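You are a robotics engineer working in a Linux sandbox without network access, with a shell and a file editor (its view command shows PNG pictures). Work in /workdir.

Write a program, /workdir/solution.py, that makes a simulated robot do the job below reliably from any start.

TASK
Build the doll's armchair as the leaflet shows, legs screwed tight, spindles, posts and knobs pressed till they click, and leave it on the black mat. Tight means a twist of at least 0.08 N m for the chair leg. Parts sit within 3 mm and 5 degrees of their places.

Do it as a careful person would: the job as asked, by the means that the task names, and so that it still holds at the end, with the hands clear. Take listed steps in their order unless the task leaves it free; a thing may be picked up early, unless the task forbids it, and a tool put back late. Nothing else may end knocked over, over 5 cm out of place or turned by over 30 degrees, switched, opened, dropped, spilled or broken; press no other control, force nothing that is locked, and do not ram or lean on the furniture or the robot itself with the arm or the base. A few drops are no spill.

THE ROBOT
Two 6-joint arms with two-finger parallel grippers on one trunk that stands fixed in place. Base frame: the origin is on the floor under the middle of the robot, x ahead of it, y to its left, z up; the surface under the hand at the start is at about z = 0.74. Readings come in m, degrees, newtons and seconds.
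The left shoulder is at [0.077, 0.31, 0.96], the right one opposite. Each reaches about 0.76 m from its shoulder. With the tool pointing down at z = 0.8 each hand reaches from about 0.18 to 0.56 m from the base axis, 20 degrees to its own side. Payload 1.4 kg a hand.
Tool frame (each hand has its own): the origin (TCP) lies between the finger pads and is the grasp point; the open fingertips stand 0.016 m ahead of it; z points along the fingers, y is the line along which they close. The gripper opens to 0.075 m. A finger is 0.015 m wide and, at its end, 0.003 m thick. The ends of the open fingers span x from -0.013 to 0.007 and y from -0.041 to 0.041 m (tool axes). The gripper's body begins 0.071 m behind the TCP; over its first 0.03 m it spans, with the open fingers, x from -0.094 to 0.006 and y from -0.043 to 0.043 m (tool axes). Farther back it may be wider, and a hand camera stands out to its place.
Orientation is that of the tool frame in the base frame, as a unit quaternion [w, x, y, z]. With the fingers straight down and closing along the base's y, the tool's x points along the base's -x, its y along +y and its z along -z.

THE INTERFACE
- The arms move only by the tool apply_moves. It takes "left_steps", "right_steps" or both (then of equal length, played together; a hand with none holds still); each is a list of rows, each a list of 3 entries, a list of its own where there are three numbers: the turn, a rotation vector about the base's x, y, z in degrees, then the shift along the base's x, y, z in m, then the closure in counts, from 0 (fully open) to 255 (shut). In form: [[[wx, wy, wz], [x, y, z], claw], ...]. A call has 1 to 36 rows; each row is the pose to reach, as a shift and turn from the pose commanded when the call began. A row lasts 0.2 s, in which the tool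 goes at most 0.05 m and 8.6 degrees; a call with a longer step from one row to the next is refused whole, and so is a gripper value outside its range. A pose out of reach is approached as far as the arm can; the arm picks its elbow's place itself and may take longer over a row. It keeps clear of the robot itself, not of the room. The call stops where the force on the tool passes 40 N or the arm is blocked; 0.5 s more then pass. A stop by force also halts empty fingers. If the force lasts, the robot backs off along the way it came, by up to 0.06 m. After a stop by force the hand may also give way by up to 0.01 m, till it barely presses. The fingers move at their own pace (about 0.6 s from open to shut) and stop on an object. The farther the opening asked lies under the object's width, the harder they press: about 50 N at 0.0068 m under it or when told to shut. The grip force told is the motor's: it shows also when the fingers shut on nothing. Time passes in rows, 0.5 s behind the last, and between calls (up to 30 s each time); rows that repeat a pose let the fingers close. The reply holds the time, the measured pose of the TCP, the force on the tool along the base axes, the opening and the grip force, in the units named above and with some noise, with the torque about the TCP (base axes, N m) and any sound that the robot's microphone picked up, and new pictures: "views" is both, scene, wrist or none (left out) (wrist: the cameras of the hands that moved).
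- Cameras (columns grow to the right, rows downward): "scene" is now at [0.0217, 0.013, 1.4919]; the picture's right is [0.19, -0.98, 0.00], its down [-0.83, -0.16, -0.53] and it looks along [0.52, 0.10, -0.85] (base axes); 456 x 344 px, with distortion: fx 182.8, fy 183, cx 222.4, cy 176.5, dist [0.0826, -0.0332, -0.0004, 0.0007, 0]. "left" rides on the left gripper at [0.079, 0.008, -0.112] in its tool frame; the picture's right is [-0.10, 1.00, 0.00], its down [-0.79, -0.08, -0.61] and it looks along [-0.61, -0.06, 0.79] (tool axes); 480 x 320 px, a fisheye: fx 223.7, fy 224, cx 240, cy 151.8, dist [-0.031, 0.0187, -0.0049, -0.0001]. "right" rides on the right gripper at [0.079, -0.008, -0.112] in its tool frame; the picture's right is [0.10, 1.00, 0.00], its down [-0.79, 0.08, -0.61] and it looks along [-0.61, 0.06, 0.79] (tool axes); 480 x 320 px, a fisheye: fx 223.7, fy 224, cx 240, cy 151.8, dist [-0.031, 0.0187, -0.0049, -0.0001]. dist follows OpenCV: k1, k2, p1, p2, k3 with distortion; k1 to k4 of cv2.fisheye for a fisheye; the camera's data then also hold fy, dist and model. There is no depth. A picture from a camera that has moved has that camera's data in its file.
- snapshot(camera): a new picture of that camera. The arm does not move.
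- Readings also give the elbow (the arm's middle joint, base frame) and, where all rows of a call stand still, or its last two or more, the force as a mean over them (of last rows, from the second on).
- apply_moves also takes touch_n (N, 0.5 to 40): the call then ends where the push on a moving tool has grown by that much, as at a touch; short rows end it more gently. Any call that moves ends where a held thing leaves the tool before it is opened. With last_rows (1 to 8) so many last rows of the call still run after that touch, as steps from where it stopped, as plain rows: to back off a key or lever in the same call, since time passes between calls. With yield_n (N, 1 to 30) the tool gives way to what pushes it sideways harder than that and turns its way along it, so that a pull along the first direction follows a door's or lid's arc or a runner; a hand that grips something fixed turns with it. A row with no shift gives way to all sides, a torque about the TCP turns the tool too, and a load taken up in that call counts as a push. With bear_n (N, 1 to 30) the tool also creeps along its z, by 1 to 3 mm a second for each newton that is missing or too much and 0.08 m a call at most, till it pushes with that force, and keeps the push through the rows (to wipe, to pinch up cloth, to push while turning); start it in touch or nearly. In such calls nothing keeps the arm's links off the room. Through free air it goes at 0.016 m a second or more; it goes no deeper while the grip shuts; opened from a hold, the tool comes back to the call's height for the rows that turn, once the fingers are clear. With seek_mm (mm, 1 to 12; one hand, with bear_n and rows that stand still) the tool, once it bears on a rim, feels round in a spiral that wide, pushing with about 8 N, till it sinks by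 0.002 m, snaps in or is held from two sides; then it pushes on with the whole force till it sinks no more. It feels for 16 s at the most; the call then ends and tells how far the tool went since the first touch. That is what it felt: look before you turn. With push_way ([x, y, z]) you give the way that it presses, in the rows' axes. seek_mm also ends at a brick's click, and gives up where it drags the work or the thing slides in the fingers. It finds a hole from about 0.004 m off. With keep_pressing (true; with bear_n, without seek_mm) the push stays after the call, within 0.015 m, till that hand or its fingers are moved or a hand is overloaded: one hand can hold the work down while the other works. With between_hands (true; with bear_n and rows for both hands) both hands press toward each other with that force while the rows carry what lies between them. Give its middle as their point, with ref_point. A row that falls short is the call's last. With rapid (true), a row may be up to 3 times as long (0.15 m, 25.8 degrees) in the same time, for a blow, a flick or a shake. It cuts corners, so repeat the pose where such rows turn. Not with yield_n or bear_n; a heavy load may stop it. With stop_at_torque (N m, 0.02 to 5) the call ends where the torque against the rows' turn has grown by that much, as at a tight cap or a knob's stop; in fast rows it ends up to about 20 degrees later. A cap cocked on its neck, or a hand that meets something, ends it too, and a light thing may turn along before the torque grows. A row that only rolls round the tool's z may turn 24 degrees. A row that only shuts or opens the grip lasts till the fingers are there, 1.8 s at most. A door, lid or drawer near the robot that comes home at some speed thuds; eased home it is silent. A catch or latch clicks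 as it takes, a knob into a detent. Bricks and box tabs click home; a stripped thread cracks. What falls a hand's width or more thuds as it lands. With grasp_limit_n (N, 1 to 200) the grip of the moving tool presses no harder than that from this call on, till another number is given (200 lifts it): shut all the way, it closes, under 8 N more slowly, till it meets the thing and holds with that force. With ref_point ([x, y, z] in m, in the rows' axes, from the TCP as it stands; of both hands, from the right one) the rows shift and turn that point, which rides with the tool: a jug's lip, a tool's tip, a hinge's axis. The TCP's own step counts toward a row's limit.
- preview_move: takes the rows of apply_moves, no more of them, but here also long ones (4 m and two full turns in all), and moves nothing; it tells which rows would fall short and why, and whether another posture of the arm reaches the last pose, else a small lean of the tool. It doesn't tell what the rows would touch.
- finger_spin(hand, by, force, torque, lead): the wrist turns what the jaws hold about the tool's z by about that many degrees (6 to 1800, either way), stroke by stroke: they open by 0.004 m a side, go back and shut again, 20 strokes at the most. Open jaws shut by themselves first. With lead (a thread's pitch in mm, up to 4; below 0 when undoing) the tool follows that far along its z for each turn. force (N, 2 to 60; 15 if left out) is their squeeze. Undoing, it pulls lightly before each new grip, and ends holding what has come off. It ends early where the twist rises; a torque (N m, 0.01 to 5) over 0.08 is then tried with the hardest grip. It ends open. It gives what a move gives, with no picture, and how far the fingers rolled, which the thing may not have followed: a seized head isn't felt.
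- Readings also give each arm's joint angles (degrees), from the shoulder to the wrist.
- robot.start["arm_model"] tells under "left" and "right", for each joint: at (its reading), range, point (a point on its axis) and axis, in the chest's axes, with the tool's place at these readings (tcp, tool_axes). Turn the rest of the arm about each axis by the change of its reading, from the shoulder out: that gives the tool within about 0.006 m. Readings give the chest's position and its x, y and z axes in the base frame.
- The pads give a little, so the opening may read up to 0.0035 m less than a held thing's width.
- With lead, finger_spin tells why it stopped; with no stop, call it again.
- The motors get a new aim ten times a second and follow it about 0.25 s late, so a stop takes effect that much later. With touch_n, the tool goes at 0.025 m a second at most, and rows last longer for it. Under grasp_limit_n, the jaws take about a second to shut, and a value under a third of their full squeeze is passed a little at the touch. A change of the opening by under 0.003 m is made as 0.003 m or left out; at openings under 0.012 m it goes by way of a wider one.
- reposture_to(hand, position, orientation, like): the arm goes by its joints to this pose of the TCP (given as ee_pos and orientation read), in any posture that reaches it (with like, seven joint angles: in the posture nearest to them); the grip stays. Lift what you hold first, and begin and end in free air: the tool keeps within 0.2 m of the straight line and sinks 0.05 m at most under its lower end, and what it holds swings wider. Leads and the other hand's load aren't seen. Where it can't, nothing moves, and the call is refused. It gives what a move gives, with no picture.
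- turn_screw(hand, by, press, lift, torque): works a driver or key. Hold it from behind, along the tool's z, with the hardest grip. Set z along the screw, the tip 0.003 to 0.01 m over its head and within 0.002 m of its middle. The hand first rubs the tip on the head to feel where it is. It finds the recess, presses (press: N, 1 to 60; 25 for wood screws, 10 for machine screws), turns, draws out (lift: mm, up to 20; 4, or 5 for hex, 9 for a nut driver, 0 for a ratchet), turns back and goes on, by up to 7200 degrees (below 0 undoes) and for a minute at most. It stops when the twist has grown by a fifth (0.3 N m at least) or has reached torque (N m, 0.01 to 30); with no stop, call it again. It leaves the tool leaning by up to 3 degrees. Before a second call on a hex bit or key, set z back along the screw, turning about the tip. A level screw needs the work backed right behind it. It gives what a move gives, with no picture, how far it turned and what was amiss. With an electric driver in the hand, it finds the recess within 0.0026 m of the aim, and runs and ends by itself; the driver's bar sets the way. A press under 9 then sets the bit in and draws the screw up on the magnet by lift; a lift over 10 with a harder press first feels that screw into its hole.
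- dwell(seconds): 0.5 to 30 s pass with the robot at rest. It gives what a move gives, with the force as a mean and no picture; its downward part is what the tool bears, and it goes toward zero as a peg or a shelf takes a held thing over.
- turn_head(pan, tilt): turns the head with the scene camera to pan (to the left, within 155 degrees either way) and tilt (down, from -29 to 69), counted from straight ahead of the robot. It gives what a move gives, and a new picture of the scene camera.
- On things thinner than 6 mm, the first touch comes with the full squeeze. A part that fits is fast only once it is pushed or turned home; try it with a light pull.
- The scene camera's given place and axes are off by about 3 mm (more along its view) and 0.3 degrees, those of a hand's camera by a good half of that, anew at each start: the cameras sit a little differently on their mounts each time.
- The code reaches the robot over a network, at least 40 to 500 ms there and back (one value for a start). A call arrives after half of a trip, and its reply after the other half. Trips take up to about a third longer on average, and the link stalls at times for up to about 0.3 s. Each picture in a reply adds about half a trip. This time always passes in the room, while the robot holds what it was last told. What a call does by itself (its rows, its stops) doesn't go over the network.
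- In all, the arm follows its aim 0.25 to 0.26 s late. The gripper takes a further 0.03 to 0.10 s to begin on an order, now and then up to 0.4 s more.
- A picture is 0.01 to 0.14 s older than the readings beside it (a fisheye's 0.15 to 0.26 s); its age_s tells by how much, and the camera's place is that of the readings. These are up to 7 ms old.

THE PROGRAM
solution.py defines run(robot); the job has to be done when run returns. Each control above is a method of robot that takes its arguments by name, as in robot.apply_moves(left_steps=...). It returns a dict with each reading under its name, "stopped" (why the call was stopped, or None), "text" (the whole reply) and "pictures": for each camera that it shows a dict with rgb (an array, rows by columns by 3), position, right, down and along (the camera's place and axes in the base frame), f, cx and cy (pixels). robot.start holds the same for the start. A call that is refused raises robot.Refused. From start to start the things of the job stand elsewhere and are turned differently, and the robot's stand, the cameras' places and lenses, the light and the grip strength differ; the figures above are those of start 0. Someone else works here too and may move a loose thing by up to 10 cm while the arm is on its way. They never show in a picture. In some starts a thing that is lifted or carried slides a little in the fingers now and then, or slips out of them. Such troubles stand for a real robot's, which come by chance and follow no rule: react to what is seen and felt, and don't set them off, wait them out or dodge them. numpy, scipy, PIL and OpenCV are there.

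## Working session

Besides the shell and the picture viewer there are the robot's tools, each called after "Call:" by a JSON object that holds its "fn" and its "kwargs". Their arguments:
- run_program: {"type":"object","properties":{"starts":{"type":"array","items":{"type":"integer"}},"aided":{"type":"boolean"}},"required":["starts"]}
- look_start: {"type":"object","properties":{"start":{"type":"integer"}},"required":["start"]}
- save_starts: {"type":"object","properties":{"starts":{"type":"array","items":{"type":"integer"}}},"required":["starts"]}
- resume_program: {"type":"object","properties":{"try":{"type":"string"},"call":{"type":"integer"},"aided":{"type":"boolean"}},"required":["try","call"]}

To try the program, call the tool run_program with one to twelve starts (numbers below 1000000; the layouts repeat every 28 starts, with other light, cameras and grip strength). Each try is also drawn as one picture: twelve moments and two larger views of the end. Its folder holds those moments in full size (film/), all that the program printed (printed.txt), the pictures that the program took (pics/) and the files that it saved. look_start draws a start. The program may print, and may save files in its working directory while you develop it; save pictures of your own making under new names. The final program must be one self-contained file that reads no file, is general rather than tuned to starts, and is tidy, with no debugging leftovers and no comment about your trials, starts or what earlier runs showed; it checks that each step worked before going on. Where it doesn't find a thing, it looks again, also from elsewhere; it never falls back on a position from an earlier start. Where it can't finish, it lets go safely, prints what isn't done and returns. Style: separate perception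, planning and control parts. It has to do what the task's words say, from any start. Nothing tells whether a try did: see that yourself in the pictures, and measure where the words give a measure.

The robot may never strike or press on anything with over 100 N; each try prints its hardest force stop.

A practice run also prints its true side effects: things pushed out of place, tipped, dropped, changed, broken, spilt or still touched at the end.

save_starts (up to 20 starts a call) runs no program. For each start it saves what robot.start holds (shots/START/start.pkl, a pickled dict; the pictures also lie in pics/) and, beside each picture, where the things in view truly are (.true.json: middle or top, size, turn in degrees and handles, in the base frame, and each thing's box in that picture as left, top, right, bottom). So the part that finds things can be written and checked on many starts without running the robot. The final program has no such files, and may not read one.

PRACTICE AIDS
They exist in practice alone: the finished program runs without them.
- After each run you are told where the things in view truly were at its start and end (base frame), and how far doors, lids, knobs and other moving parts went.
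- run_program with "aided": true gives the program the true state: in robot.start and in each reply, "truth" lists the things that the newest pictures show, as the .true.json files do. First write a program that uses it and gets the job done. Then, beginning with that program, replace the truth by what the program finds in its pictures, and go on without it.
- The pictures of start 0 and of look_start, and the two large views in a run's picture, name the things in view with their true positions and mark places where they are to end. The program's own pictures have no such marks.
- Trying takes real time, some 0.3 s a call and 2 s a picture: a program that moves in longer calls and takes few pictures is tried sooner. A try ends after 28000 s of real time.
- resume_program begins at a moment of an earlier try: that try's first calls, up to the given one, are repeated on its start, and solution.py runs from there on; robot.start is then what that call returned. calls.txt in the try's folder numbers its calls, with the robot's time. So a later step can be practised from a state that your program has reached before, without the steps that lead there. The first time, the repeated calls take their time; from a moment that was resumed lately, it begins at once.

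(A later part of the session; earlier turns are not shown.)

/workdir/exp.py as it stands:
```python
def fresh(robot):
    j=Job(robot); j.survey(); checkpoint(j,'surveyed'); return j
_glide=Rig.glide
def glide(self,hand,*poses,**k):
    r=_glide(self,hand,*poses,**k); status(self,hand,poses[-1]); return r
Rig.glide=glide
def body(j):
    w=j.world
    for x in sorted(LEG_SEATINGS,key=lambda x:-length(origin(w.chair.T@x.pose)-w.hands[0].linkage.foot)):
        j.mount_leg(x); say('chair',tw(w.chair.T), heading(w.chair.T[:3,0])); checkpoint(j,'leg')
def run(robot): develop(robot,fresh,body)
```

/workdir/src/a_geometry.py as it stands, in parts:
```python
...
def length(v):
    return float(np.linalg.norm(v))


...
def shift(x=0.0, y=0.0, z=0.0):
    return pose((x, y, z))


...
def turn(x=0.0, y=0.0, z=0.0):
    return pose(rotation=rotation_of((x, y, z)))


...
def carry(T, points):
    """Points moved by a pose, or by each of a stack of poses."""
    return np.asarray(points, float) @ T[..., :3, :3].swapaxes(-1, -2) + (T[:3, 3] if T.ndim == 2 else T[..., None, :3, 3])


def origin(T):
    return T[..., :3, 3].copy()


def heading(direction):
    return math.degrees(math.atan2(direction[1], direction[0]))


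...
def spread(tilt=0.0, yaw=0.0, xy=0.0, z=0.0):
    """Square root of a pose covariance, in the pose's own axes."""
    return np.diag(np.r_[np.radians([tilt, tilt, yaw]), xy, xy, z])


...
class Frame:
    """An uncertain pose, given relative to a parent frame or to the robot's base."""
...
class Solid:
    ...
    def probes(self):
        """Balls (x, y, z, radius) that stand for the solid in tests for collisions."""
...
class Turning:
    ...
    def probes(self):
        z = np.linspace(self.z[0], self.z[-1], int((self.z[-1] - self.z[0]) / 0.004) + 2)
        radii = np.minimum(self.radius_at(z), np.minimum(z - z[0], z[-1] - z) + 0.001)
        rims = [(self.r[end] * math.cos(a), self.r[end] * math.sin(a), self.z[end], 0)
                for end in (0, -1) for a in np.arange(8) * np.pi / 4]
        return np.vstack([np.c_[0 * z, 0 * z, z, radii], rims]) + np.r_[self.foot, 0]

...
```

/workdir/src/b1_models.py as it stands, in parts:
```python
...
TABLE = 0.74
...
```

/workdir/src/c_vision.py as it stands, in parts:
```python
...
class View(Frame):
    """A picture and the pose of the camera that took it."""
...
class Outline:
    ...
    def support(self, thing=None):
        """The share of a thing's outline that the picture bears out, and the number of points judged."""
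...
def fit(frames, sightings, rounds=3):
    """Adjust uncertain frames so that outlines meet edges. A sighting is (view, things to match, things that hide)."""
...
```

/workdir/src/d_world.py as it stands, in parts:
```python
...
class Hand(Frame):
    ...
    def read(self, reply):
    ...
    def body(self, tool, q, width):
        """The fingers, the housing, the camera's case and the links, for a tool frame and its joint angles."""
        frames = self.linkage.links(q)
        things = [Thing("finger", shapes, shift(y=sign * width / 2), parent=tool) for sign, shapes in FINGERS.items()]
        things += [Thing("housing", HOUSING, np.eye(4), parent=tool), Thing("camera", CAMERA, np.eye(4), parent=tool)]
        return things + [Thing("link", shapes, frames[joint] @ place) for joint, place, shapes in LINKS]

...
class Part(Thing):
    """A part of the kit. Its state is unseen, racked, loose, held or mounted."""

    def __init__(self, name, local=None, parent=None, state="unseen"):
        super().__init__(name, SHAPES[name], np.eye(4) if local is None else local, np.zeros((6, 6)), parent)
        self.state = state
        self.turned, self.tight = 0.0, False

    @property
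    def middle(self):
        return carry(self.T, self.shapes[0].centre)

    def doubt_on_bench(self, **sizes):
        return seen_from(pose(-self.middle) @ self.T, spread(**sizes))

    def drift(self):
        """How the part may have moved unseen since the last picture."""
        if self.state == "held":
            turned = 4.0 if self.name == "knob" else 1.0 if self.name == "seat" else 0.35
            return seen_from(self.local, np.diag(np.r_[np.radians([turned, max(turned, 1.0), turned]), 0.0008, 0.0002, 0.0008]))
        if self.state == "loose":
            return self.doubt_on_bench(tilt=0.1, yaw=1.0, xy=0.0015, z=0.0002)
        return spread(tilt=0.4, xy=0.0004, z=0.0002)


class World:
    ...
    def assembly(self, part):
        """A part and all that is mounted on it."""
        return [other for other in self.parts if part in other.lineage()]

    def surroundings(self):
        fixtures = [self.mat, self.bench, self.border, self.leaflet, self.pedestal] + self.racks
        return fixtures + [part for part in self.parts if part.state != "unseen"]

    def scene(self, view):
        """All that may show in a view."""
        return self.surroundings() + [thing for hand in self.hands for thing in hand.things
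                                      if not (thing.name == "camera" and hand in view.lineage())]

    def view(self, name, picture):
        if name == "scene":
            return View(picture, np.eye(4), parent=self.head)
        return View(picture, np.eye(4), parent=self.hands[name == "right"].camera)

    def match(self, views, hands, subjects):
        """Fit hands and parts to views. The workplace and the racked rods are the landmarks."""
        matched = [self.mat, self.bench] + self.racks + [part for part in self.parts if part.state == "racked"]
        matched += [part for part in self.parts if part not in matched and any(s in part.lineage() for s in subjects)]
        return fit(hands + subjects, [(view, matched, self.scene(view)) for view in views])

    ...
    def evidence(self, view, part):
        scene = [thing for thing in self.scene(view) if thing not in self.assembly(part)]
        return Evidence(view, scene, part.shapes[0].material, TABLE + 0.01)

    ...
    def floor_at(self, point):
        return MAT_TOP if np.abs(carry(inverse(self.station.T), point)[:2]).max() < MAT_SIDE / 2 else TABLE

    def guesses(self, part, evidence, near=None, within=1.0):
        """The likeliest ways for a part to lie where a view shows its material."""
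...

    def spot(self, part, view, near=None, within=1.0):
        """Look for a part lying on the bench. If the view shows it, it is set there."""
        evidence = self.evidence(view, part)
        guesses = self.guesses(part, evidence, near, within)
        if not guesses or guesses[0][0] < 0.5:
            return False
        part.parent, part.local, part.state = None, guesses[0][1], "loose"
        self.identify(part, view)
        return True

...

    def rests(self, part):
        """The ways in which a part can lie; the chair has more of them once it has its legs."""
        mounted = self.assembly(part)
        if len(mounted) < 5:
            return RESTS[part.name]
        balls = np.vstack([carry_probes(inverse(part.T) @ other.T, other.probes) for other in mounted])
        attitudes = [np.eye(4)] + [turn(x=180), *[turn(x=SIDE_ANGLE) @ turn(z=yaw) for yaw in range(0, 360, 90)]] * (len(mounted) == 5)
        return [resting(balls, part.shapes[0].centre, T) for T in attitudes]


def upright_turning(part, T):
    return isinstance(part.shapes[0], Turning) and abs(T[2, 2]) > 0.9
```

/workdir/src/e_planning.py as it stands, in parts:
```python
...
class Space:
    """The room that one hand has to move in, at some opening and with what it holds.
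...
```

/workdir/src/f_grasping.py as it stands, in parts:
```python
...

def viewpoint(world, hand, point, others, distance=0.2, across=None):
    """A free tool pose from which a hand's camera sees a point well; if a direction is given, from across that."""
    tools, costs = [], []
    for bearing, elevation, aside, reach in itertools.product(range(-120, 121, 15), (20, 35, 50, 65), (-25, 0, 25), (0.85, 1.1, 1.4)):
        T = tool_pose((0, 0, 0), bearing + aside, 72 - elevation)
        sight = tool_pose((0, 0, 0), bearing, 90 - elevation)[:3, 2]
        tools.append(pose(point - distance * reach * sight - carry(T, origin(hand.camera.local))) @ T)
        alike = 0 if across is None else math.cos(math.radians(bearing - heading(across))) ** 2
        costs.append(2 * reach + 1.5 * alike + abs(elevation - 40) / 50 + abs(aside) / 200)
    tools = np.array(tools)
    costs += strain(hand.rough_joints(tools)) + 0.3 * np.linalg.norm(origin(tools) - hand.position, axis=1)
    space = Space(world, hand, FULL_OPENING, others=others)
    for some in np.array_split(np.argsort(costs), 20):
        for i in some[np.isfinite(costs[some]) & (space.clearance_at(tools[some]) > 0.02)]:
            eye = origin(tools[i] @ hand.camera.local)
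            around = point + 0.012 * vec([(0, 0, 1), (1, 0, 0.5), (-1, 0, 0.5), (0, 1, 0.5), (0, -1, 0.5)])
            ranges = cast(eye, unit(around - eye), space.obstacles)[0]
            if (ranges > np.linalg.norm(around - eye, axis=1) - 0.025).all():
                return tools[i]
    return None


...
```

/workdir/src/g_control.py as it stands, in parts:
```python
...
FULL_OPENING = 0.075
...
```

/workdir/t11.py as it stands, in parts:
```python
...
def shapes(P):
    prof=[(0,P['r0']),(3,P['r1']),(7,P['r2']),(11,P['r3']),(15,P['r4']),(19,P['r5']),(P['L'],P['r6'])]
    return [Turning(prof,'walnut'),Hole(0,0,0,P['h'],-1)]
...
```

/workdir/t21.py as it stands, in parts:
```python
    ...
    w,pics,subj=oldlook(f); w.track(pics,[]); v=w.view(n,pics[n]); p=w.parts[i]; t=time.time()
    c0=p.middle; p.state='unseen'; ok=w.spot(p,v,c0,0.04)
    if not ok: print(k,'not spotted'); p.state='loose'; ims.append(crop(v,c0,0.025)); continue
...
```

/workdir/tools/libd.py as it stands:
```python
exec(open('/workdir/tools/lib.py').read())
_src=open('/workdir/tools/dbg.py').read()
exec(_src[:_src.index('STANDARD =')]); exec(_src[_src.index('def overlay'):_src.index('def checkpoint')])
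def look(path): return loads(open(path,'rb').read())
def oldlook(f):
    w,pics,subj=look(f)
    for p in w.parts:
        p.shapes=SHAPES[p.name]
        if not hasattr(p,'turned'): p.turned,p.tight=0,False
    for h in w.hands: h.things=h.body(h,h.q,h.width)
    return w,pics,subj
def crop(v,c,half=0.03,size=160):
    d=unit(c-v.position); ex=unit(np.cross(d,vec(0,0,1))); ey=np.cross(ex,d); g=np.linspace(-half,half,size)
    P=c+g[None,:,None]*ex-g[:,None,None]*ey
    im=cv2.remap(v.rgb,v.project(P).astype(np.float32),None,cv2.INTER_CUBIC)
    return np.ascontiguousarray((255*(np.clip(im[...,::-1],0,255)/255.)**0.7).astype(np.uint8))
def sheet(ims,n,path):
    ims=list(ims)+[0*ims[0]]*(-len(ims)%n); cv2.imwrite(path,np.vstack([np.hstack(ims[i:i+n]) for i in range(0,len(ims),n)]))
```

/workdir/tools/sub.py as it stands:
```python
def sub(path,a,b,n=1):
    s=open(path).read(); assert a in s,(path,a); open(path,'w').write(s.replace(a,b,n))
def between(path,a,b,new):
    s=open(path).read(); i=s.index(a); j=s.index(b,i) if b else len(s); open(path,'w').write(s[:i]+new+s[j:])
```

View /workdir/view/a.png

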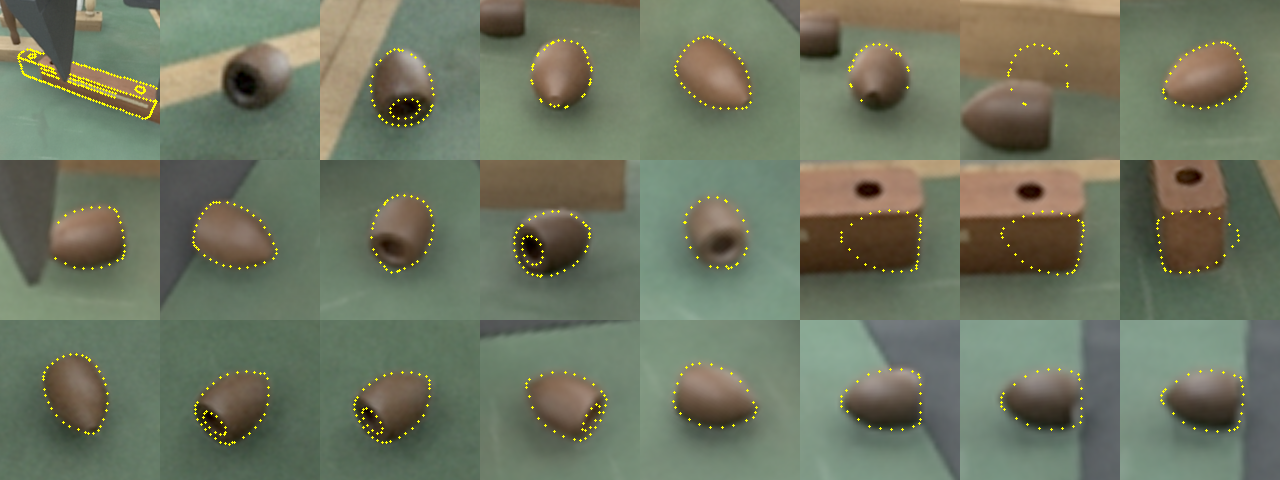

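```bash
cd /workdir && cat > /tmp/e5.py <<'EOF'
exec(open('tools/sub.py').read())
between('src/d_world.py','    def spot(self','    def rests','''    def candidates(self, part, view, near=None, within=1.0):
        """Poses at distinct places where a view seems to show a part, the likeliest first."""
        found, middle = [], part.shapes[0].centre
        for score, T in self.guesses(part, self.evidence(view, part), near, within):
            if score > 0.3 and all(length(carry(T, middle) - carry(other, middle)) > 0.018 for other in found):
                found.append(T)
        return found

    def identify(self, part, view, guesses):
        """Try the ways in which a part may lie about some guessed poses, and keep the one that suits the view best.

        Gives the share of its outline that is found then.
        """
        shape, tried = part.shapes[0], []
        sizes = np.ptp(shape.probes[:, :3], axis=0)
        step, doubt = (180, 4) if sizes.max() > 2 * np.median(sizes) else (90, 4) if shape.radius > 0.02 else (30, 10)
        part.state = "loose"
        for guess, (rank, rest) in itertools.product(guesses, enumerate(self.rests(part))):
            middle, along = carry(guess, shape.centre), heading(rest[:3, :3] @ part.lengthwise)
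            for yaw in heading(guess[:3, :3] @ part.lengthwise) + np.arange(0, 360, 360 if upright_turning(part, rest) else step):
                stand = Frame(shift(*middle[:2], self.floor_at(middle)) @ turn(z=yaw), spread(yaw=doubt, xy=0.005))
                stand.doubt[3, 3] *= 2.5 if step == 180 else 1
                part.parent, part.local = stand, turn(z=-along) @ rest
                share, count = fit([stand], [(view, self.assembly(part), self.scene(view))], 4)[0].support()
                tried.append(((share - 0.5 - 0.03 * (rank > 0)) * count, share * count / (count + 2), part.T))
        self.tried = tried
        _, share, part.local = max(tried, key=lambda trial: trial[0])
        part.parent = None
        part.doubt = part.drift()
        return share

''')
sub('src/d_world.py','''    def doubt_on_bench''','''    @property
    def lengthwise(self):
        return np.eye(3)[np.ptp(self.shapes[0].probes[:, :3], axis=0).argmax()]

    def doubt_on_bench''')
between('src/d_world.py','    def scene(self','    def match','''    def scene(self, view):
        """All that may show in a view."""
        return self.surroundings() + view.bodies

    def view(self, name, picture):
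        """A view. That of a hand's camera holds only until a hand is moved; that of the scene camera keeps."""
        if name == "scene":
            view = View(picture, np.eye(4), parent=self.head)
            view.bodies = [thing for hand in self.hands for thing in hand.body(Frame(hand.T), hand.q, hand.width)]
        else:
            view = View(picture, np.eye(4), parent=self.hands[name == "right"].camera)
            view.bodies = [thing for hand in self.hands for thing in hand.things if (thing.name, hand.side) != ("camera", name)]
        return view

''')
sub('src/f_grasping.py','''    space = Space(world, hand, FULL_OPENING, others=others)
''','''    costs[origin(tools)[:, 2] < TABLE + 0.055] = np.inf
    space = Space(world, hand, others=others)
''')
sub('src/f_grasping.py','def viewpoint(world, hand, point, others, distance','def viewpoint(world, hand, point, others=None, distance')
EOF
python3 /tmp/e5.py; sed -i "s/ok=w.spot(p,v,c0,0.04)/g=w.candidates(p,v,c0,0.04)[:2]; ok=w.identify(p,v,[p.T]+g); print(len(g),end=' ')/" t21.py; python3 t21.py
```

```text
2 0 crest best 96.3 0.92 alt 70.9 0.90 ang 180 yaw -21 t 1.8
[0.398  0.4177 1.0072]
[0.0792 0.2556 1.213 ]
1 1 knob best 13.3 0.79 alt 9.8 0.74 ang 173 yaw 28 t 0.9
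1 2 knob best 15.6 0.78 alt 8.8 0.72 ang 166 yaw 17 t 0.9
1 3 knob best 13.5 0.83 alt 6.7 0.61 ang 179 yaw -170 t 1.0
1 4 knob best 17.6 0.93 alt 1.6 0.52 ang 150 yaw -171 t 0.9
1 5 knob best 8.8 0.86 alt 4.3 0.62 ang 90 yaw -156 t 0.9
1 6 knob best 9.1 0.72 alt 3.2 0.56 ang 132 yaw 116 t 1.0
1 7 knob best 16.5 0.92 alt 3.5 0.57 ang 144 yaw 115 t 0.9
1 8 knob best 12.5 0.93 alt 4.5 0.65 ang 149 yaw 111 t 0.9
1 9 knob best 16.9 0.93 alt 2.4 0.54 ang 148 yaw 179 t 0.9
1 10 knob best 13.5 0.85 alt 12.4 0.72 ang 178 yaw 144 t 0.9
1 11 knob best 13.9 0.75 alt 7.1 0.67 ang 171 yaw -40 t 0.9
1 12 knob best 11.0 0.88 alt 10.4 0.79 ang 169 yaw 67 t 0.8
1 13 knob best 4.0 0.60 alt -1.4 0.43 ang 163 yaw -104 t 0.8
1 14 knob best 4.4 0.61 alt -1.2 0.43 ang 158 yaw -99 t 0.9
2 15 knob best 4.0 0.60 alt 4.0 0.60 ang 173 yaw -7 t 1.3
1 16 knob best 15.4 0.89 alt 3.2 0.54 ang 178 yaw 35 t 0.9
1 17 knob best 18.1 0.86 alt 3.6 0.57 ang 158 yaw 34 t 0.9
1 18 knob best 16.2 0.83 alt 4.8 0.61 ang 173 yaw 35 t 0.8
1 19 knob best 14.0 0.86 alt 4.3 0.62 ang 172 yaw -44 t 0.7
1 20 knob best 11.9 0.92 alt 3.5 0.59 ang 140 yaw -48 t 0.7
1 21 knob best 10.3 0.84 alt 6.0 0.69 ang 128 yaw 171 t 0.7
1 22 knob best 6.7 0.71 alt 5.5 0.67 ang 116 yaw -54 t 0.7
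1 23 knob best 10.1 0.78 alt 6.5 0.70 ang 144 yaw 165 t 0.9
```

View /workdir/view/a.png

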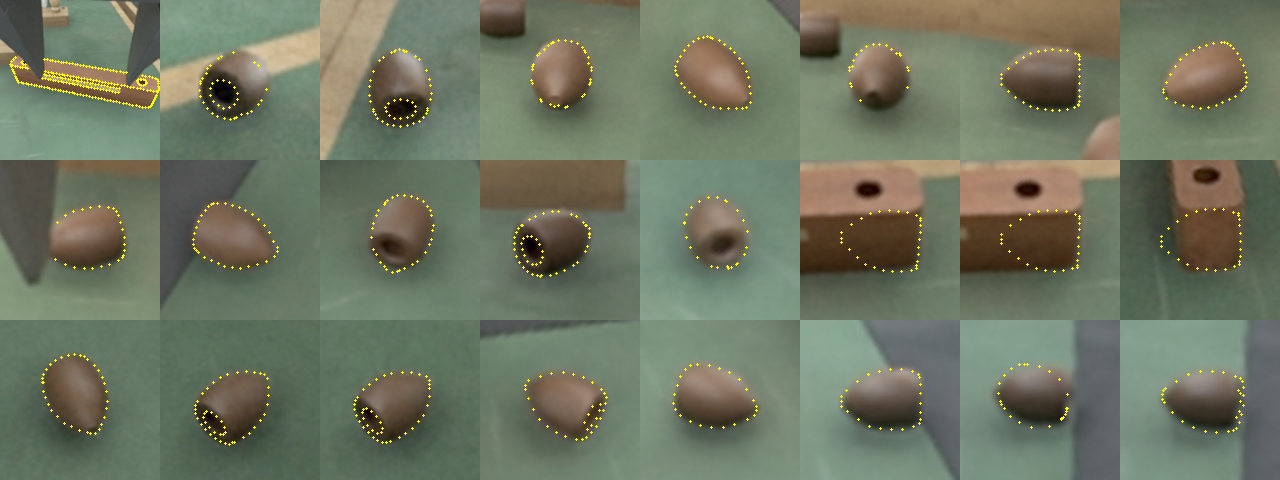

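```bash
cd /workdir && wc -l src/*.py tools/*.py exp.py && cat src/a_geometry.py src/b1_models.py
```

```text
   354 src/a_geometry.py
   127 src/b1_models.py
    76 src/b2_kinematics.py
   294 src/c_vision.py
   294 src/d_world.py
   127 src/e_planning.py
   358 src/f_grasping.py
   187 src/g_control.py
   192 src/h_skills.py
    61 src/i_job.py
    38 tools/base.py
    20 tools/crop.py
    35 tools/ctl.py
    70 tools/dbg.py
    14 tools/draw.py
    28 tools/kin0.py
    14 tools/lay.py
    57 tools/lib.py
    18 tools/libd.py
    11 tools/libw.py
     7 tools/mkworlds.py
    14 tools/mont.py
     4 tools/sub.py
    11 exp.py
  2411 total
import itertools
import math
from functools import cached_property
from typing import NamedTuple

import cv2
import numpy as np
from scipy.ndimage import gaussian_filter1d, maximum_filter1d
from scipy.sparse.csgraph import dijkstra
from scipy.spatial import ConvexHull
from scipy.spatial.transform import Rotation


# ======================================================================================
# Geometry: poses are 4 x 4 matrices, lengths are metres, angles are degrees.
# ======================================================================================

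def vec(*values):
    return np.array(values[0] if len(values) == 1 else values, float)


def unit(v):
    return v / (np.linalg.norm(v, axis=-1, keepdims=True) + 1e-12)


def length(v):
    return float(np.linalg.norm(v))


def wrap(angle, period=360.0):
    return (angle + period / 2) % period - period / 2


def pose(position=(0, 0, 0), rotation=None):
    out = np.eye(4)
    out[:3, 3] = position
    if rotation is not None:
        out[:3, :3] = rotation
    return out


def shift(x=0.0, y=0.0, z=0.0):
    return pose((x, y, z))


def rotation_of(rotvec):
    return cv2.Rodrigues(np.radians(vec(rotvec)))[0]


def rotvec_of(rotation):
    return np.degrees(Rotation.from_matrix(rotation).as_rotvec())


def turn(x=0.0, y=0.0, z=0.0):
    return pose(rotation=rotation_of((x, y, z)))


def turn_about(point, rotvec):
    return pose(point) @ turn(*rotvec) @ pose(-vec(point))


def inverse(T):
    return np.linalg.inv(T)


def carry(T, points):
    """Points moved by a pose, or by each of a stack of poses."""
    return np.asarray(points, float) @ T[..., :3, :3].swapaxes(-1, -2) + (T[:3, 3] if T.ndim == 2 else T[..., None, :3, 3])


def origin(T):
    return T[..., :3, 3].copy()


def heading(direction):
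    return math.degrees(math.atan2(direction[1], direction[0]))


def angle_between(a, b):
    return math.degrees(math.acos(np.clip(unit(a) @ unit(b), -1, 1)))


def swing(a, b):
    """The shortest rotation vector that turns direction a into direction b."""
    return unit(np.cross(a, b)) * angle_between(a, b)


def blend(A, B, share):
    rotvec = rotvec_of(B[:3, :3] @ A[:3, :3].T)
    return pose(origin(A) + share * (origin(B) - origin(A)), rotation_of(share * rotvec) @ A[:3, :3])


def gap(A, B):
    """Distance and angle between two poses."""
    return length(origin(A) - origin(B)), length(rotvec_of(B[:3, :3] @ A[:3, :3].T))


def twist_of(T):
    return np.r_[np.radians(rotvec_of(T[:3, :3])), T[:3, 3]]


def pose_of(twist):
    return pose(twist[3:], rotation_of(np.degrees(twist[:3])))


def spread(tilt=0.0, yaw=0.0, xy=0.0, z=0.0):
    """Square root of a pose covariance, in the pose's own axes."""
    return np.diag(np.r_[np.radians([tilt, tilt, yaw]), xy, xy, z])


def seen_from(T, doubt):
    """The root of a pose covariance, carried from a frame's axes over to those of a pose T in that frame."""
    back = T[:3, :3].T
    return np.block([[back, np.zeros((3, 3))], [back @ np.cross(np.eye(3), origin(T)).T, back]]) @ doubt


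class Frame:
    """An uncertain pose, given relative to a parent frame or to the robot's base."""

    def __init__(self, local, doubt=None, parent=None):
        self.local, self.doubt, self.parent = local, doubt, parent

    @property
    def T(self):
        return self.local if self.parent is None else self.parent.T @ self.local

    @property
    def position(self):
        return origin(self.T)

    def lineage(self):
        return [self] + (self.parent.lineage() if self.parent else [])

    def attach(self, parent):
        T = self.T
        self.parent, self.local = parent, T if parent is None else inverse(parent.T) @ T


class Solid:
    """A convex solid, given by its corners."""

    def __init__(self, corners, material=None):
        self.corners, self.material = vec(corners), material
        self.hull = ConvexHull(self.corners)
        self.planes = np.unique(self.hull.equations.round(7), axis=0)
        self.centre = (self.corners.min(0) + self.corners.max(0)) / 2
        self.radius = np.linalg.norm(self.corners - self.centre, axis=1).max()

    def range_along(self, eye, rays):
        """Distance from the eye at which each ray enters the solid; infinite if it misses."""
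        height = self.planes[:, :3] @ eye + self.planes[:, 3]
        rate = rays @ self.planes[:, :3].T
        crossing = -height / np.where(np.abs(rate) < 1e-9, 1e-9, rate)
        enter = np.where(rate < 0, crossing, 0).max(1)
        leave = np.where(rate >= 0, crossing, np.inf).min(1)
        return np.where(enter < leave, enter, np.inf)

    def clearance(self, points):
        return (points @ self.planes[:, :3].T + self.planes[:, 3]).max(-1)

    @cached_property
    def probes(self):
        """Balls (x, y, z, radius) that stand for the solid in tests for collisions."""
        pitch = max(0.005, self.radius / 6)
        points = [self.corners]
        for a, b, c in self.corners[self.hull.simplices]:
            n = int(2 * max(length(b - a), length(c - a)) / pitch) + 1
            points.append([a + (b - a) * i / n + (c - a) * j / n for i in range(n + 1) for j in range(n + 1 - i)])
        points = np.vstack(points)
        kept = np.unique(np.round(points / pitch), axis=0, return_index=True)[1]
        points = points[np.union1d(kept, np.arange(len(self.corners)))]
        return np.c_[points, np.zeros(len(points))]

    def outline(self, eye, pitch):
        """Points along the edges that the eye sees, about pitch radians apart, and the edges' directions."""
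        seen = self.hull.equations @ np.r_[eye, 1] > 0
        rim = zip(*np.nonzero(seen[:, None] & ~seen[self.hull.neighbors]))
        return [line_samples(*self.corners[np.delete(self.hull.simplices[face], k)], eye, pitch) for face, k in rim]


def line_samples(a, b, eye, pitch):
    count = int(length(b - a) / (pitch * min(length(a - eye), length((a + b) / 2 - eye), length(b - eye))) + 0.5)
    points = a + np.outer((np.arange(count) + 0.5) / max(count, 1), b - a)
    return points, np.tile(unit(b - a), (count, 1))


def ring_samples(centre, radius, eye, pitch):
    count = int(np.clip(2 * np.pi * radius / (0.6 * pitch * length(centre - eye)), 6, 24))
    around = np.arange(count) * 2 * np.pi / count
    outward = np.c_[np.cos(around), np.sin(around), np.zeros(count)]
    return centre + radius * outward, np.cross([0, 0, 1], outward)


def mirrored(points):
    """Points together with their images across the plane y = 0."""
    return [(p[0], side * p[1], *p[2:]) for p in points for side in (1, -1)]


def oblong(x, y):
    return mirrored([(x / 2, y / 2), (-x / 2, y / 2)])


class Board(Solid):
    """A flat convex board, in millimetres."""

    def __init__(self, plan, bottom, top, material):
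        plan = vec(plan) / 1000
        plan = plan[ConvexHull(plan).vertices]
        self.thickness = (top - bottom) / 1000
        self.faces = {side: np.c_[plan, np.full(len(plan), z / 1000)] for side, z in ((1, top), (-1, bottom))}
        super().__init__(np.vstack(list(self.faces.values())), material)

    def outline(self, eye, pitch):
        top = self.faces[1]
        walls = np.cross(np.roll(top, -1, 0) - top, [0, 0, 1])
        wall_seen = ((eye - top) * walls).sum(1) > 0
        edges = []
        for side, face in self.faces.items():
            face_seen = (eye[2] - face[0, 2]) * side > 0
            for i in range(len(face)):
                thin = self.thickness < 0.003 and (side > 0) == wall_seen[i]
                if (face_seen or wall_seen[i]) and not thin:
                    edges.append(line_samples(face[i], face[(i + 1) % len(face)], eye, pitch))
        for i in np.flatnonzero(wall_seen != np.roll(wall_seen, 1)):
            edges.append(line_samples(self.faces[-1][i], top[i], eye, pitch))
        return edges


class Turning:
    """A lathe-turned solid about a z axis; the profile lists (z, radius) in millimetres."""

    def __init__(self, profile, material, foot=(0, 0, 0)):
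        self.z, self.r = vec(profile).T / 1000
        self.material, self.foot = material, vec(foot) / 1000
        self.centre = self.foot + (0, 0, (self.z[0] + self.z[-1]) / 2)
        self.radius = math.hypot((self.z[-1] - self.z[0]) / 2, self.r.max())

    def radius_at(self, z):
        return np.interp(z, self.z, self.r, left=-1, right=-1)

    def range_along(self, eye, rays):
        eye = eye - self.foot
        level = (rays[:, :2] ** 2).sum(1) + 1e-12
        nearest = -(rays[:, :2] @ eye[:2]) / level
        climb = np.where(np.abs(rays[:, 2]) < 1e-9, 1e-9, rays[:, 2])
        ends = np.sort((self.z[[0, -1]] - eye[2]) / climb[:, None], axis=1)
        half = self.r.max() / np.sqrt(level)
        first, last = np.maximum(nearest - half, ends[:, 0]), np.minimum(nearest + half, ends[:, 1])
        ranges = first[:, None] + (last - first)[:, None] * np.linspace(0.01, 0.99, 11)
        points = eye + rays[:, None] * ranges[..., None]
        inside = np.hypot(points[..., 0], points[..., 1]) < self.radius_at(points[..., 2])
        return np.where(inside & (last > first)[:, None] & (ranges > 0), ranges, np.inf).min(1)

    def clearance(self, points):
        points = points - self.foot
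        z = np.clip(points[..., 2], self.z[0], self.z[-1])
        radial = np.hypot(points[..., 0], points[..., 1]) - self.radius_at(z)
        beyond = np.abs(points[..., 2] - z)
        return np.where(beyond > 0, np.hypot(np.maximum(radial, 0), beyond), radial)

    @cached_property
    def probes(self):
        z = np.linspace(self.z[0], self.z[-1], int((self.z[-1] - self.z[0]) / 0.004) + 2)
        radii = np.minimum(self.radius_at(z), np.minimum(z - z[0], z[-1] - z) + 0.001)
        rims = [(self.r[end] * math.cos(a), self.r[end] * math.sin(a), self.z[end], 0)
                for end in (0, -1) for a in np.arange(8) * np.pi / 4]
        return np.vstack([np.c_[0 * z, 0 * z, z, radii], rims]) + np.r_[self.foot, 0]

    def outline(self, eye, pitch):
        eye = eye - self.foot
        step = 0.7 * pitch * length(eye + self.foot - self.centre)
        z = np.arange(self.z[0] + step / 2, self.z[-1], step)
        piece = np.searchsorted(self.z, z) - 1
        slope = (np.diff(self.r) / np.maximum(np.diff(self.z), 1e-9))[piece]
        radius = self.radius_at(z)
        cosine = (radius + slope * (eye[2] - z)) / (length(eye[:2]) + 1e-9)
        on = np.abs(cosine) < 0.95
        edges = []
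        for side in (1, -1):
            around = math.atan2(eye[1], eye[0]) + side * np.arccos(cosine[on])
            outward = np.c_[np.cos(around), np.sin(around), np.zeros(on.sum())]
            edges.append((outward * radius[on, None] + np.outer(z[on], (0, 0, 1)),
                          unit(outward * slope[on, None] + (0, 0, 1))))
        for end, side in ((0, -1), (-1, 1)):
            points, tangents = ring_samples(vec(0, 0, self.z[end]), self.r[end], eye, pitch)
            face_seen = (eye[2] - self.z[end]) * side > 0
            on = (((eye - points)[:, :2] * points[:, :2]).sum(1) > 0) != face_seen
            edges.append((points[on], tangents[on]))
        return [(points + self.foot, tangents) for points, tangents in edges]


class Mark:
    """A flat patch on a face, in millimetres. It shows only from the side that its normal points to."""

    probes = np.zeros((0, 4))

    def __init__(self, centre, normal, radius, material):
        self.normal, self.radius, self.material = vec(normal), radius / 1000, material
        self.centre = (centre + 0.02 * self.normal) / 1000

    def range_along(self, eye, rays):
        ranges = (self.centre - eye) @ self.normal / np.minimum(rays @ self.normal, -1e-9)
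        return np.where(self.covers(eye + rays * ranges[:, None] - self.centre) & (ranges > 0), ranges, np.inf)

    def outline(self, eye, pitch):
        return self.rim(eye, pitch) if unit(eye - self.centre) @ self.normal > 0.25 else []


class Hole(Mark):
    """The mouth of a hole in a face that looks up (side +1) or down (side -1)."""

    def __init__(self, x, y, z, radius, side):
        super().__init__((x, y, z), (0, 0, side), radius, "hole")

    def covers(self, offsets):
        return np.linalg.norm(offsets, axis=1) < self.radius

    def rim(self, eye, pitch):
        return [ring_samples(self.centre, self.radius, eye, pitch)]


class Inlay(Mark):
    """A level strip on a face that looks along -x."""

    def __init__(self, x, z, width, height):
        super().__init__((x, 0, z), (-1, 0, 0), math.hypot(width, height) / 2, "gold")
        self.half = vec(1, width, height) / 2000

    def covers(self, offsets):
        return (np.abs(offsets) < self.half).all(1)

    def rim(self, eye, pitch):
        return [line_samples(*self.centre + self.half * [(0, -1, side), (0, 1, side)], eye, pitch) for side in (1, -1)]


class Thing(Frame):
    """A rigid thing made of solids."""

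    def __init__(self, name, shapes, local, doubt=None, parent=None):
        super().__init__(local, doubt, parent)
        self.name, self.shapes = name, shapes

    @property
    def probes(self):
        return np.vstack([shape.probes for shape in self.shapes])

    def clearance(self, points):
        points = carry(inverse(self.T), points)
        return np.min([shape.clearance(points) for shape in self.shapes if len(shape.probes)], axis=0)


def carry_probes(T, probes):
    centres = carry(T, probes[:, :3])
    return np.concatenate([centres, np.broadcast_to(probes[:, 3:], centres.shape[:-1] + (1,))], -1)


# ======================================================================================
# Models of the kit, the workplace and the hands. Shapes are in millimetres.
# Every part goes on along its own -z. The seat's origin is the middle of its top; x runs to its back.
# ======================================================================================

TABLE = 0.74
MAT_TOP = TABLE + 0.002
MAT_SIDE = 0.25
BENCH_SPAN = vec([(-0.225, -0.48), (0.48, 0.48)])

# Log ratios of red to green and of green to blue, and a quarter of the log brightness, all against the bench.
TINTS = {"bench": (0, 0, 0), "mat": (0.18, -0.22, -0.1), "border": (0.38, 0.1, 0.11), "rack": (0.41, 0.13, 0.03),
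         "paper": (0.24, -0.17, 0.05), "maple": (0.36, 0.1, 0.07), "cherry": (0.63, 0.11, 0.03),
         "walnut": (0.52, 0.14, -0.11), "robot": (0.19, -0.16, -0.15), "steel": (0.23, -0.18, 0.08),
         "gold": (0.42, 0.12, 0.06)}


def millimetres(*values):
    return vec(*values) / 1000


def through(x, y, bottom, top, radius):
    return [Hole(x, y, top, radius, 1), Hole(x, y, bottom, radius, -1)]


STUDS = mirrored([(-55.5, 64), (58.5, 64)])
SPINDLE_HOLES = [(58, 32), (58, 0), (58, -32)]
TALL_POST_HOLES = mirrored([(58, 64)])
SHORT_POST_HOLES = mirrored([(-33, 64)])
POST_FOOT = [(0, 5), (12, 5), (12.01, 9), (16, 9), (18, 8), (28, 8), (36, 9.1), (44, 8.6), (56, 6.4), (62, 8.5), (66, 9)]

SHAPES = {
    "seat": [Board(mirrored([(-75, 71.5), (-63.3, 84), (64.6, 80), (75, 69.6)]), -18, 0, "cherry")]
    + [Turning([(-29, 2), (-18, 2)], "steel", (x, y, 0)) for x, y in STUDS]
    + [Hole(x, y, 0, 4.3, 1) for x, y in SPINDLE_HOLES] + [Hole(x, y, 0, 5.3, 1) for x, y in TALL_POST_HOLES + SHORT_POST_HOLES],
    "leg": [Turning([(0, 12), (18, 11.6), (20, 11.6), (24, 6.6), (28, 9.8), (30, 10.4), (33, 6.6), (42, 9.6), (52, 11.7),
                     (60, 11.9), (72, 9.8), (83, 7.4), (86, 9.2), (100, 6.6)], "maple")],
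    "spindle": [Turning([(0, 4), (12, 4.9), (22, 5.9), (28, 4.5), (45, 6.1), (60, 6.6), (72, 6.1), (90, 4.3), (97, 5.4),
                         (104, 4.5), (125, 3.8), (143, 3.3), (156, 2.8)], "walnut")],
    "tall post": [Turning(POST_FOOT + [(66.01, 6), (146, 6), (146.01, 4), (184, 4)], "maple")],
    "short post": [Turning(POST_FOOT + [(66.01, 4), (82, 4)], "maple")],
    "arm": [Board(mirrored([(-64.6, 8), (-55.6, 15.3), (57.6, 12.6), (64.6, 7.5)]), 0, 14, "cherry")]
    + through(-41.5, 0, 0, 14, 4.3) + through(49.7, 0, 0, 14, 6.3),
    "crest": [Board(mirrored([(-10, 76.3), (-6.3, 80), (6.3, 80), (10, 76.3)]), 0, 26, "cherry")]
    + through(0, 64, 0, 26, 4.3) + through(0, -64, 0, 26, 4.3) + [Inlay(-10, 18, 90, 6)],
    "knob": [Turning([(0, 8), (3, 9.1), (7, 9.5), (11, 9.3), (15, 8.3), (19, 5.9), (24, 1.8)], "walnut"), Hole(0, 0, 0, 4.5, -1)],
}


class Seating(NamedTuple):
    """A place on the chair: what goes there, its pose when home, and the heights above that at which it may catch on a rim."""
    name: str
    pose: np.ndarray
    mouths: np.ndarray


def seatings(name, places, height, *mouths, turned=0):
    return [Seating(name, pose(millimetres(x, y, height)) @ turn(x=turned), millimetres(mouths)) for x, y in places]


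LEG_SEATINGS = seatings("leg", STUDS, -18, 11, turned=180)
UPPER_SEATINGS = [seatings("spindle", SPINDLE_HOLES, -12, 12), seatings("tall post", TALL_POST_HOLES, -12, 12),
                  seatings("short post", SHORT_POST_HOLES, -12, 12), seatings("arm", mirrored([(8.4, 64)]), 54, 118, 80, 16),
                  seatings("crest", [(58, 0)], 134, 38, 10), seatings("knob", TALL_POST_HOLES, 160, 12)]


def lying(name, foot, head):
    """The pose of a turned part that rests on its side, touching at two heights of its profile."""
    shape = SHAPES[name][0]
    (low, high), (wide, narrow) = millimetres(foot, head), shape.radius_at(millimetres(foot, head))
    return on_table(name, turn(y=90 + math.degrees(math.atan2(wide - narrow, high - low))))


def resting(balls, middle, T):
    """Something made of balls and turned like this, resting on the plane z = 0 with its middle over the origin."""
    balls = carry_probes(T, balls)
    return shift(*-carry(T, middle)[:2], -(balls[:, 2] - balls[:, 3]).min()) @ T


def on_table(name, T):
    return resting(SHAPES[name][0].probes, SHAPES[name][0].centre, T)


# The ways in which each part can lie on the bench, and how far the chair has turned over when it lies on its side.
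SIDE_ANGLE = 96.0
RESTS = {"seat": [on_table("seat", turn(x=180))],
         "leg": [lying("leg", 5, 60), on_table("leg", np.eye(4))],
         "spindle": [lying("spindle", 60, 97)],
         "tall post": [lying("tall post", 66, 146), lying("tall post", 36, 66)],
         "short post": [lying("short post", 16, 66)],
         "arm": [on_table("arm", np.eye(4)), on_table("arm", turn(x=90))],
         "crest": [on_table("crest", turn(y=angle)) for angle in (0, 90, -90, 180)],
         "knob": [lying("knob", 6, 9), on_table("knob", np.eye(4))]}

# A rack: its middle from the mat's middle, its size, the height of the rods' feet, their pitch, and the rods.
RACKS = [((110, 256), (52, 221, 28), 6, 56, ["leg"] * 4),
         ((0, -235), (36, 128, 20), 8, 46, ["spindle"] * 3),
         ((110, -260), (44, 188, 20), 8, 48, ["tall post"] * 2 + ["short post"] * 2)]

MAT = [Board(oblong(250, 250), 0, 2, "mat")]
BENCH = [Board(mirrored([(-210.5, 464.5), (465, 464.5)]), -1, 0, "bench")]
BENCH_BORDER = [Board(mirrored([(-225, 480), (480, 480)]), -30, -0.2, "border")]
NEIGHBOURS = [Board([(x, side * y) for x in (-300, 700) for y in (545, 1000)], -30, 30, None) for side in (1, -1)]
LEAFLET = [Solid(millimetres(mirrored([(0, 212, 0), (152, 212, 263), (170, 212, 0)])), "paper")]
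PEDESTAL = [Board(mirrored([(-70, 405), (157, 405)]), 600, 893, "robot"), Turning([(893, 40), (1450, 25)], "robot", (-40, 0, 0))]


def finger_shapes(side):
    """One finger, in the tool's axes, with its pad in the plane y = 0."""
    knuckle = [(5, -0.5, -8), (5, 6.9, -8), (-22, -0.5, -8), (-22, 6.9, -8)]
    root = [(x, y, -50.7) for x in (5, -65) for y in (3.3, 24.5)]
    tip = [(x, y, 16) for x in (5, -5.3) for y in (0, 2.9)] + [(-13.3, 0, 7.7), (-13.3, 3.9, 7.7)]
    carrier = [(x, y, z) for x in (5, -90) for y in (3.3, 25) for z in (-58, -71)]
    return [Solid(millimetres(corners) * (1, side, 1), "robot") for corners in (tip + knuckle, knuckle + root, root + carrier)]


FINGERS = {side: finger_shapes(side) for side in (1, -1)}
HOUSING = [Board(mirrored([(-94, 43), (6, 43)]), -92, -63, "robot"), Turning([(-200, 30), (-92, 30)], "robot", (-44, 0, 0))]
CAMERA = [Board(mirrored([(64, 22), (98, 22)]), -135, -100, "robot"), Board(mirrored([(-20, 12), (64, 12)]), -135, -112, "robot")]

# The arm's links: the number of the joint that carries each, its place there, and its shapes.
LINKS = [(1, np.eye(4), [Turning([(-40, 42), (305, 42)], "robot")]),
         (2, shift(z=0.06) @ turn(y=90), [Turning([(-45, 48), (30, 48), (50, 33), (210, 33), (220, 42), (285, 42)], "robot")]),
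         (3, shift(z=0.025) @ turn(y=90), [Turning([(0, 40), (74, 40)], "robot")]),
         (3, shift(0.074), [Turning([(-35, 36), (100, 38)], "robot")])]
```

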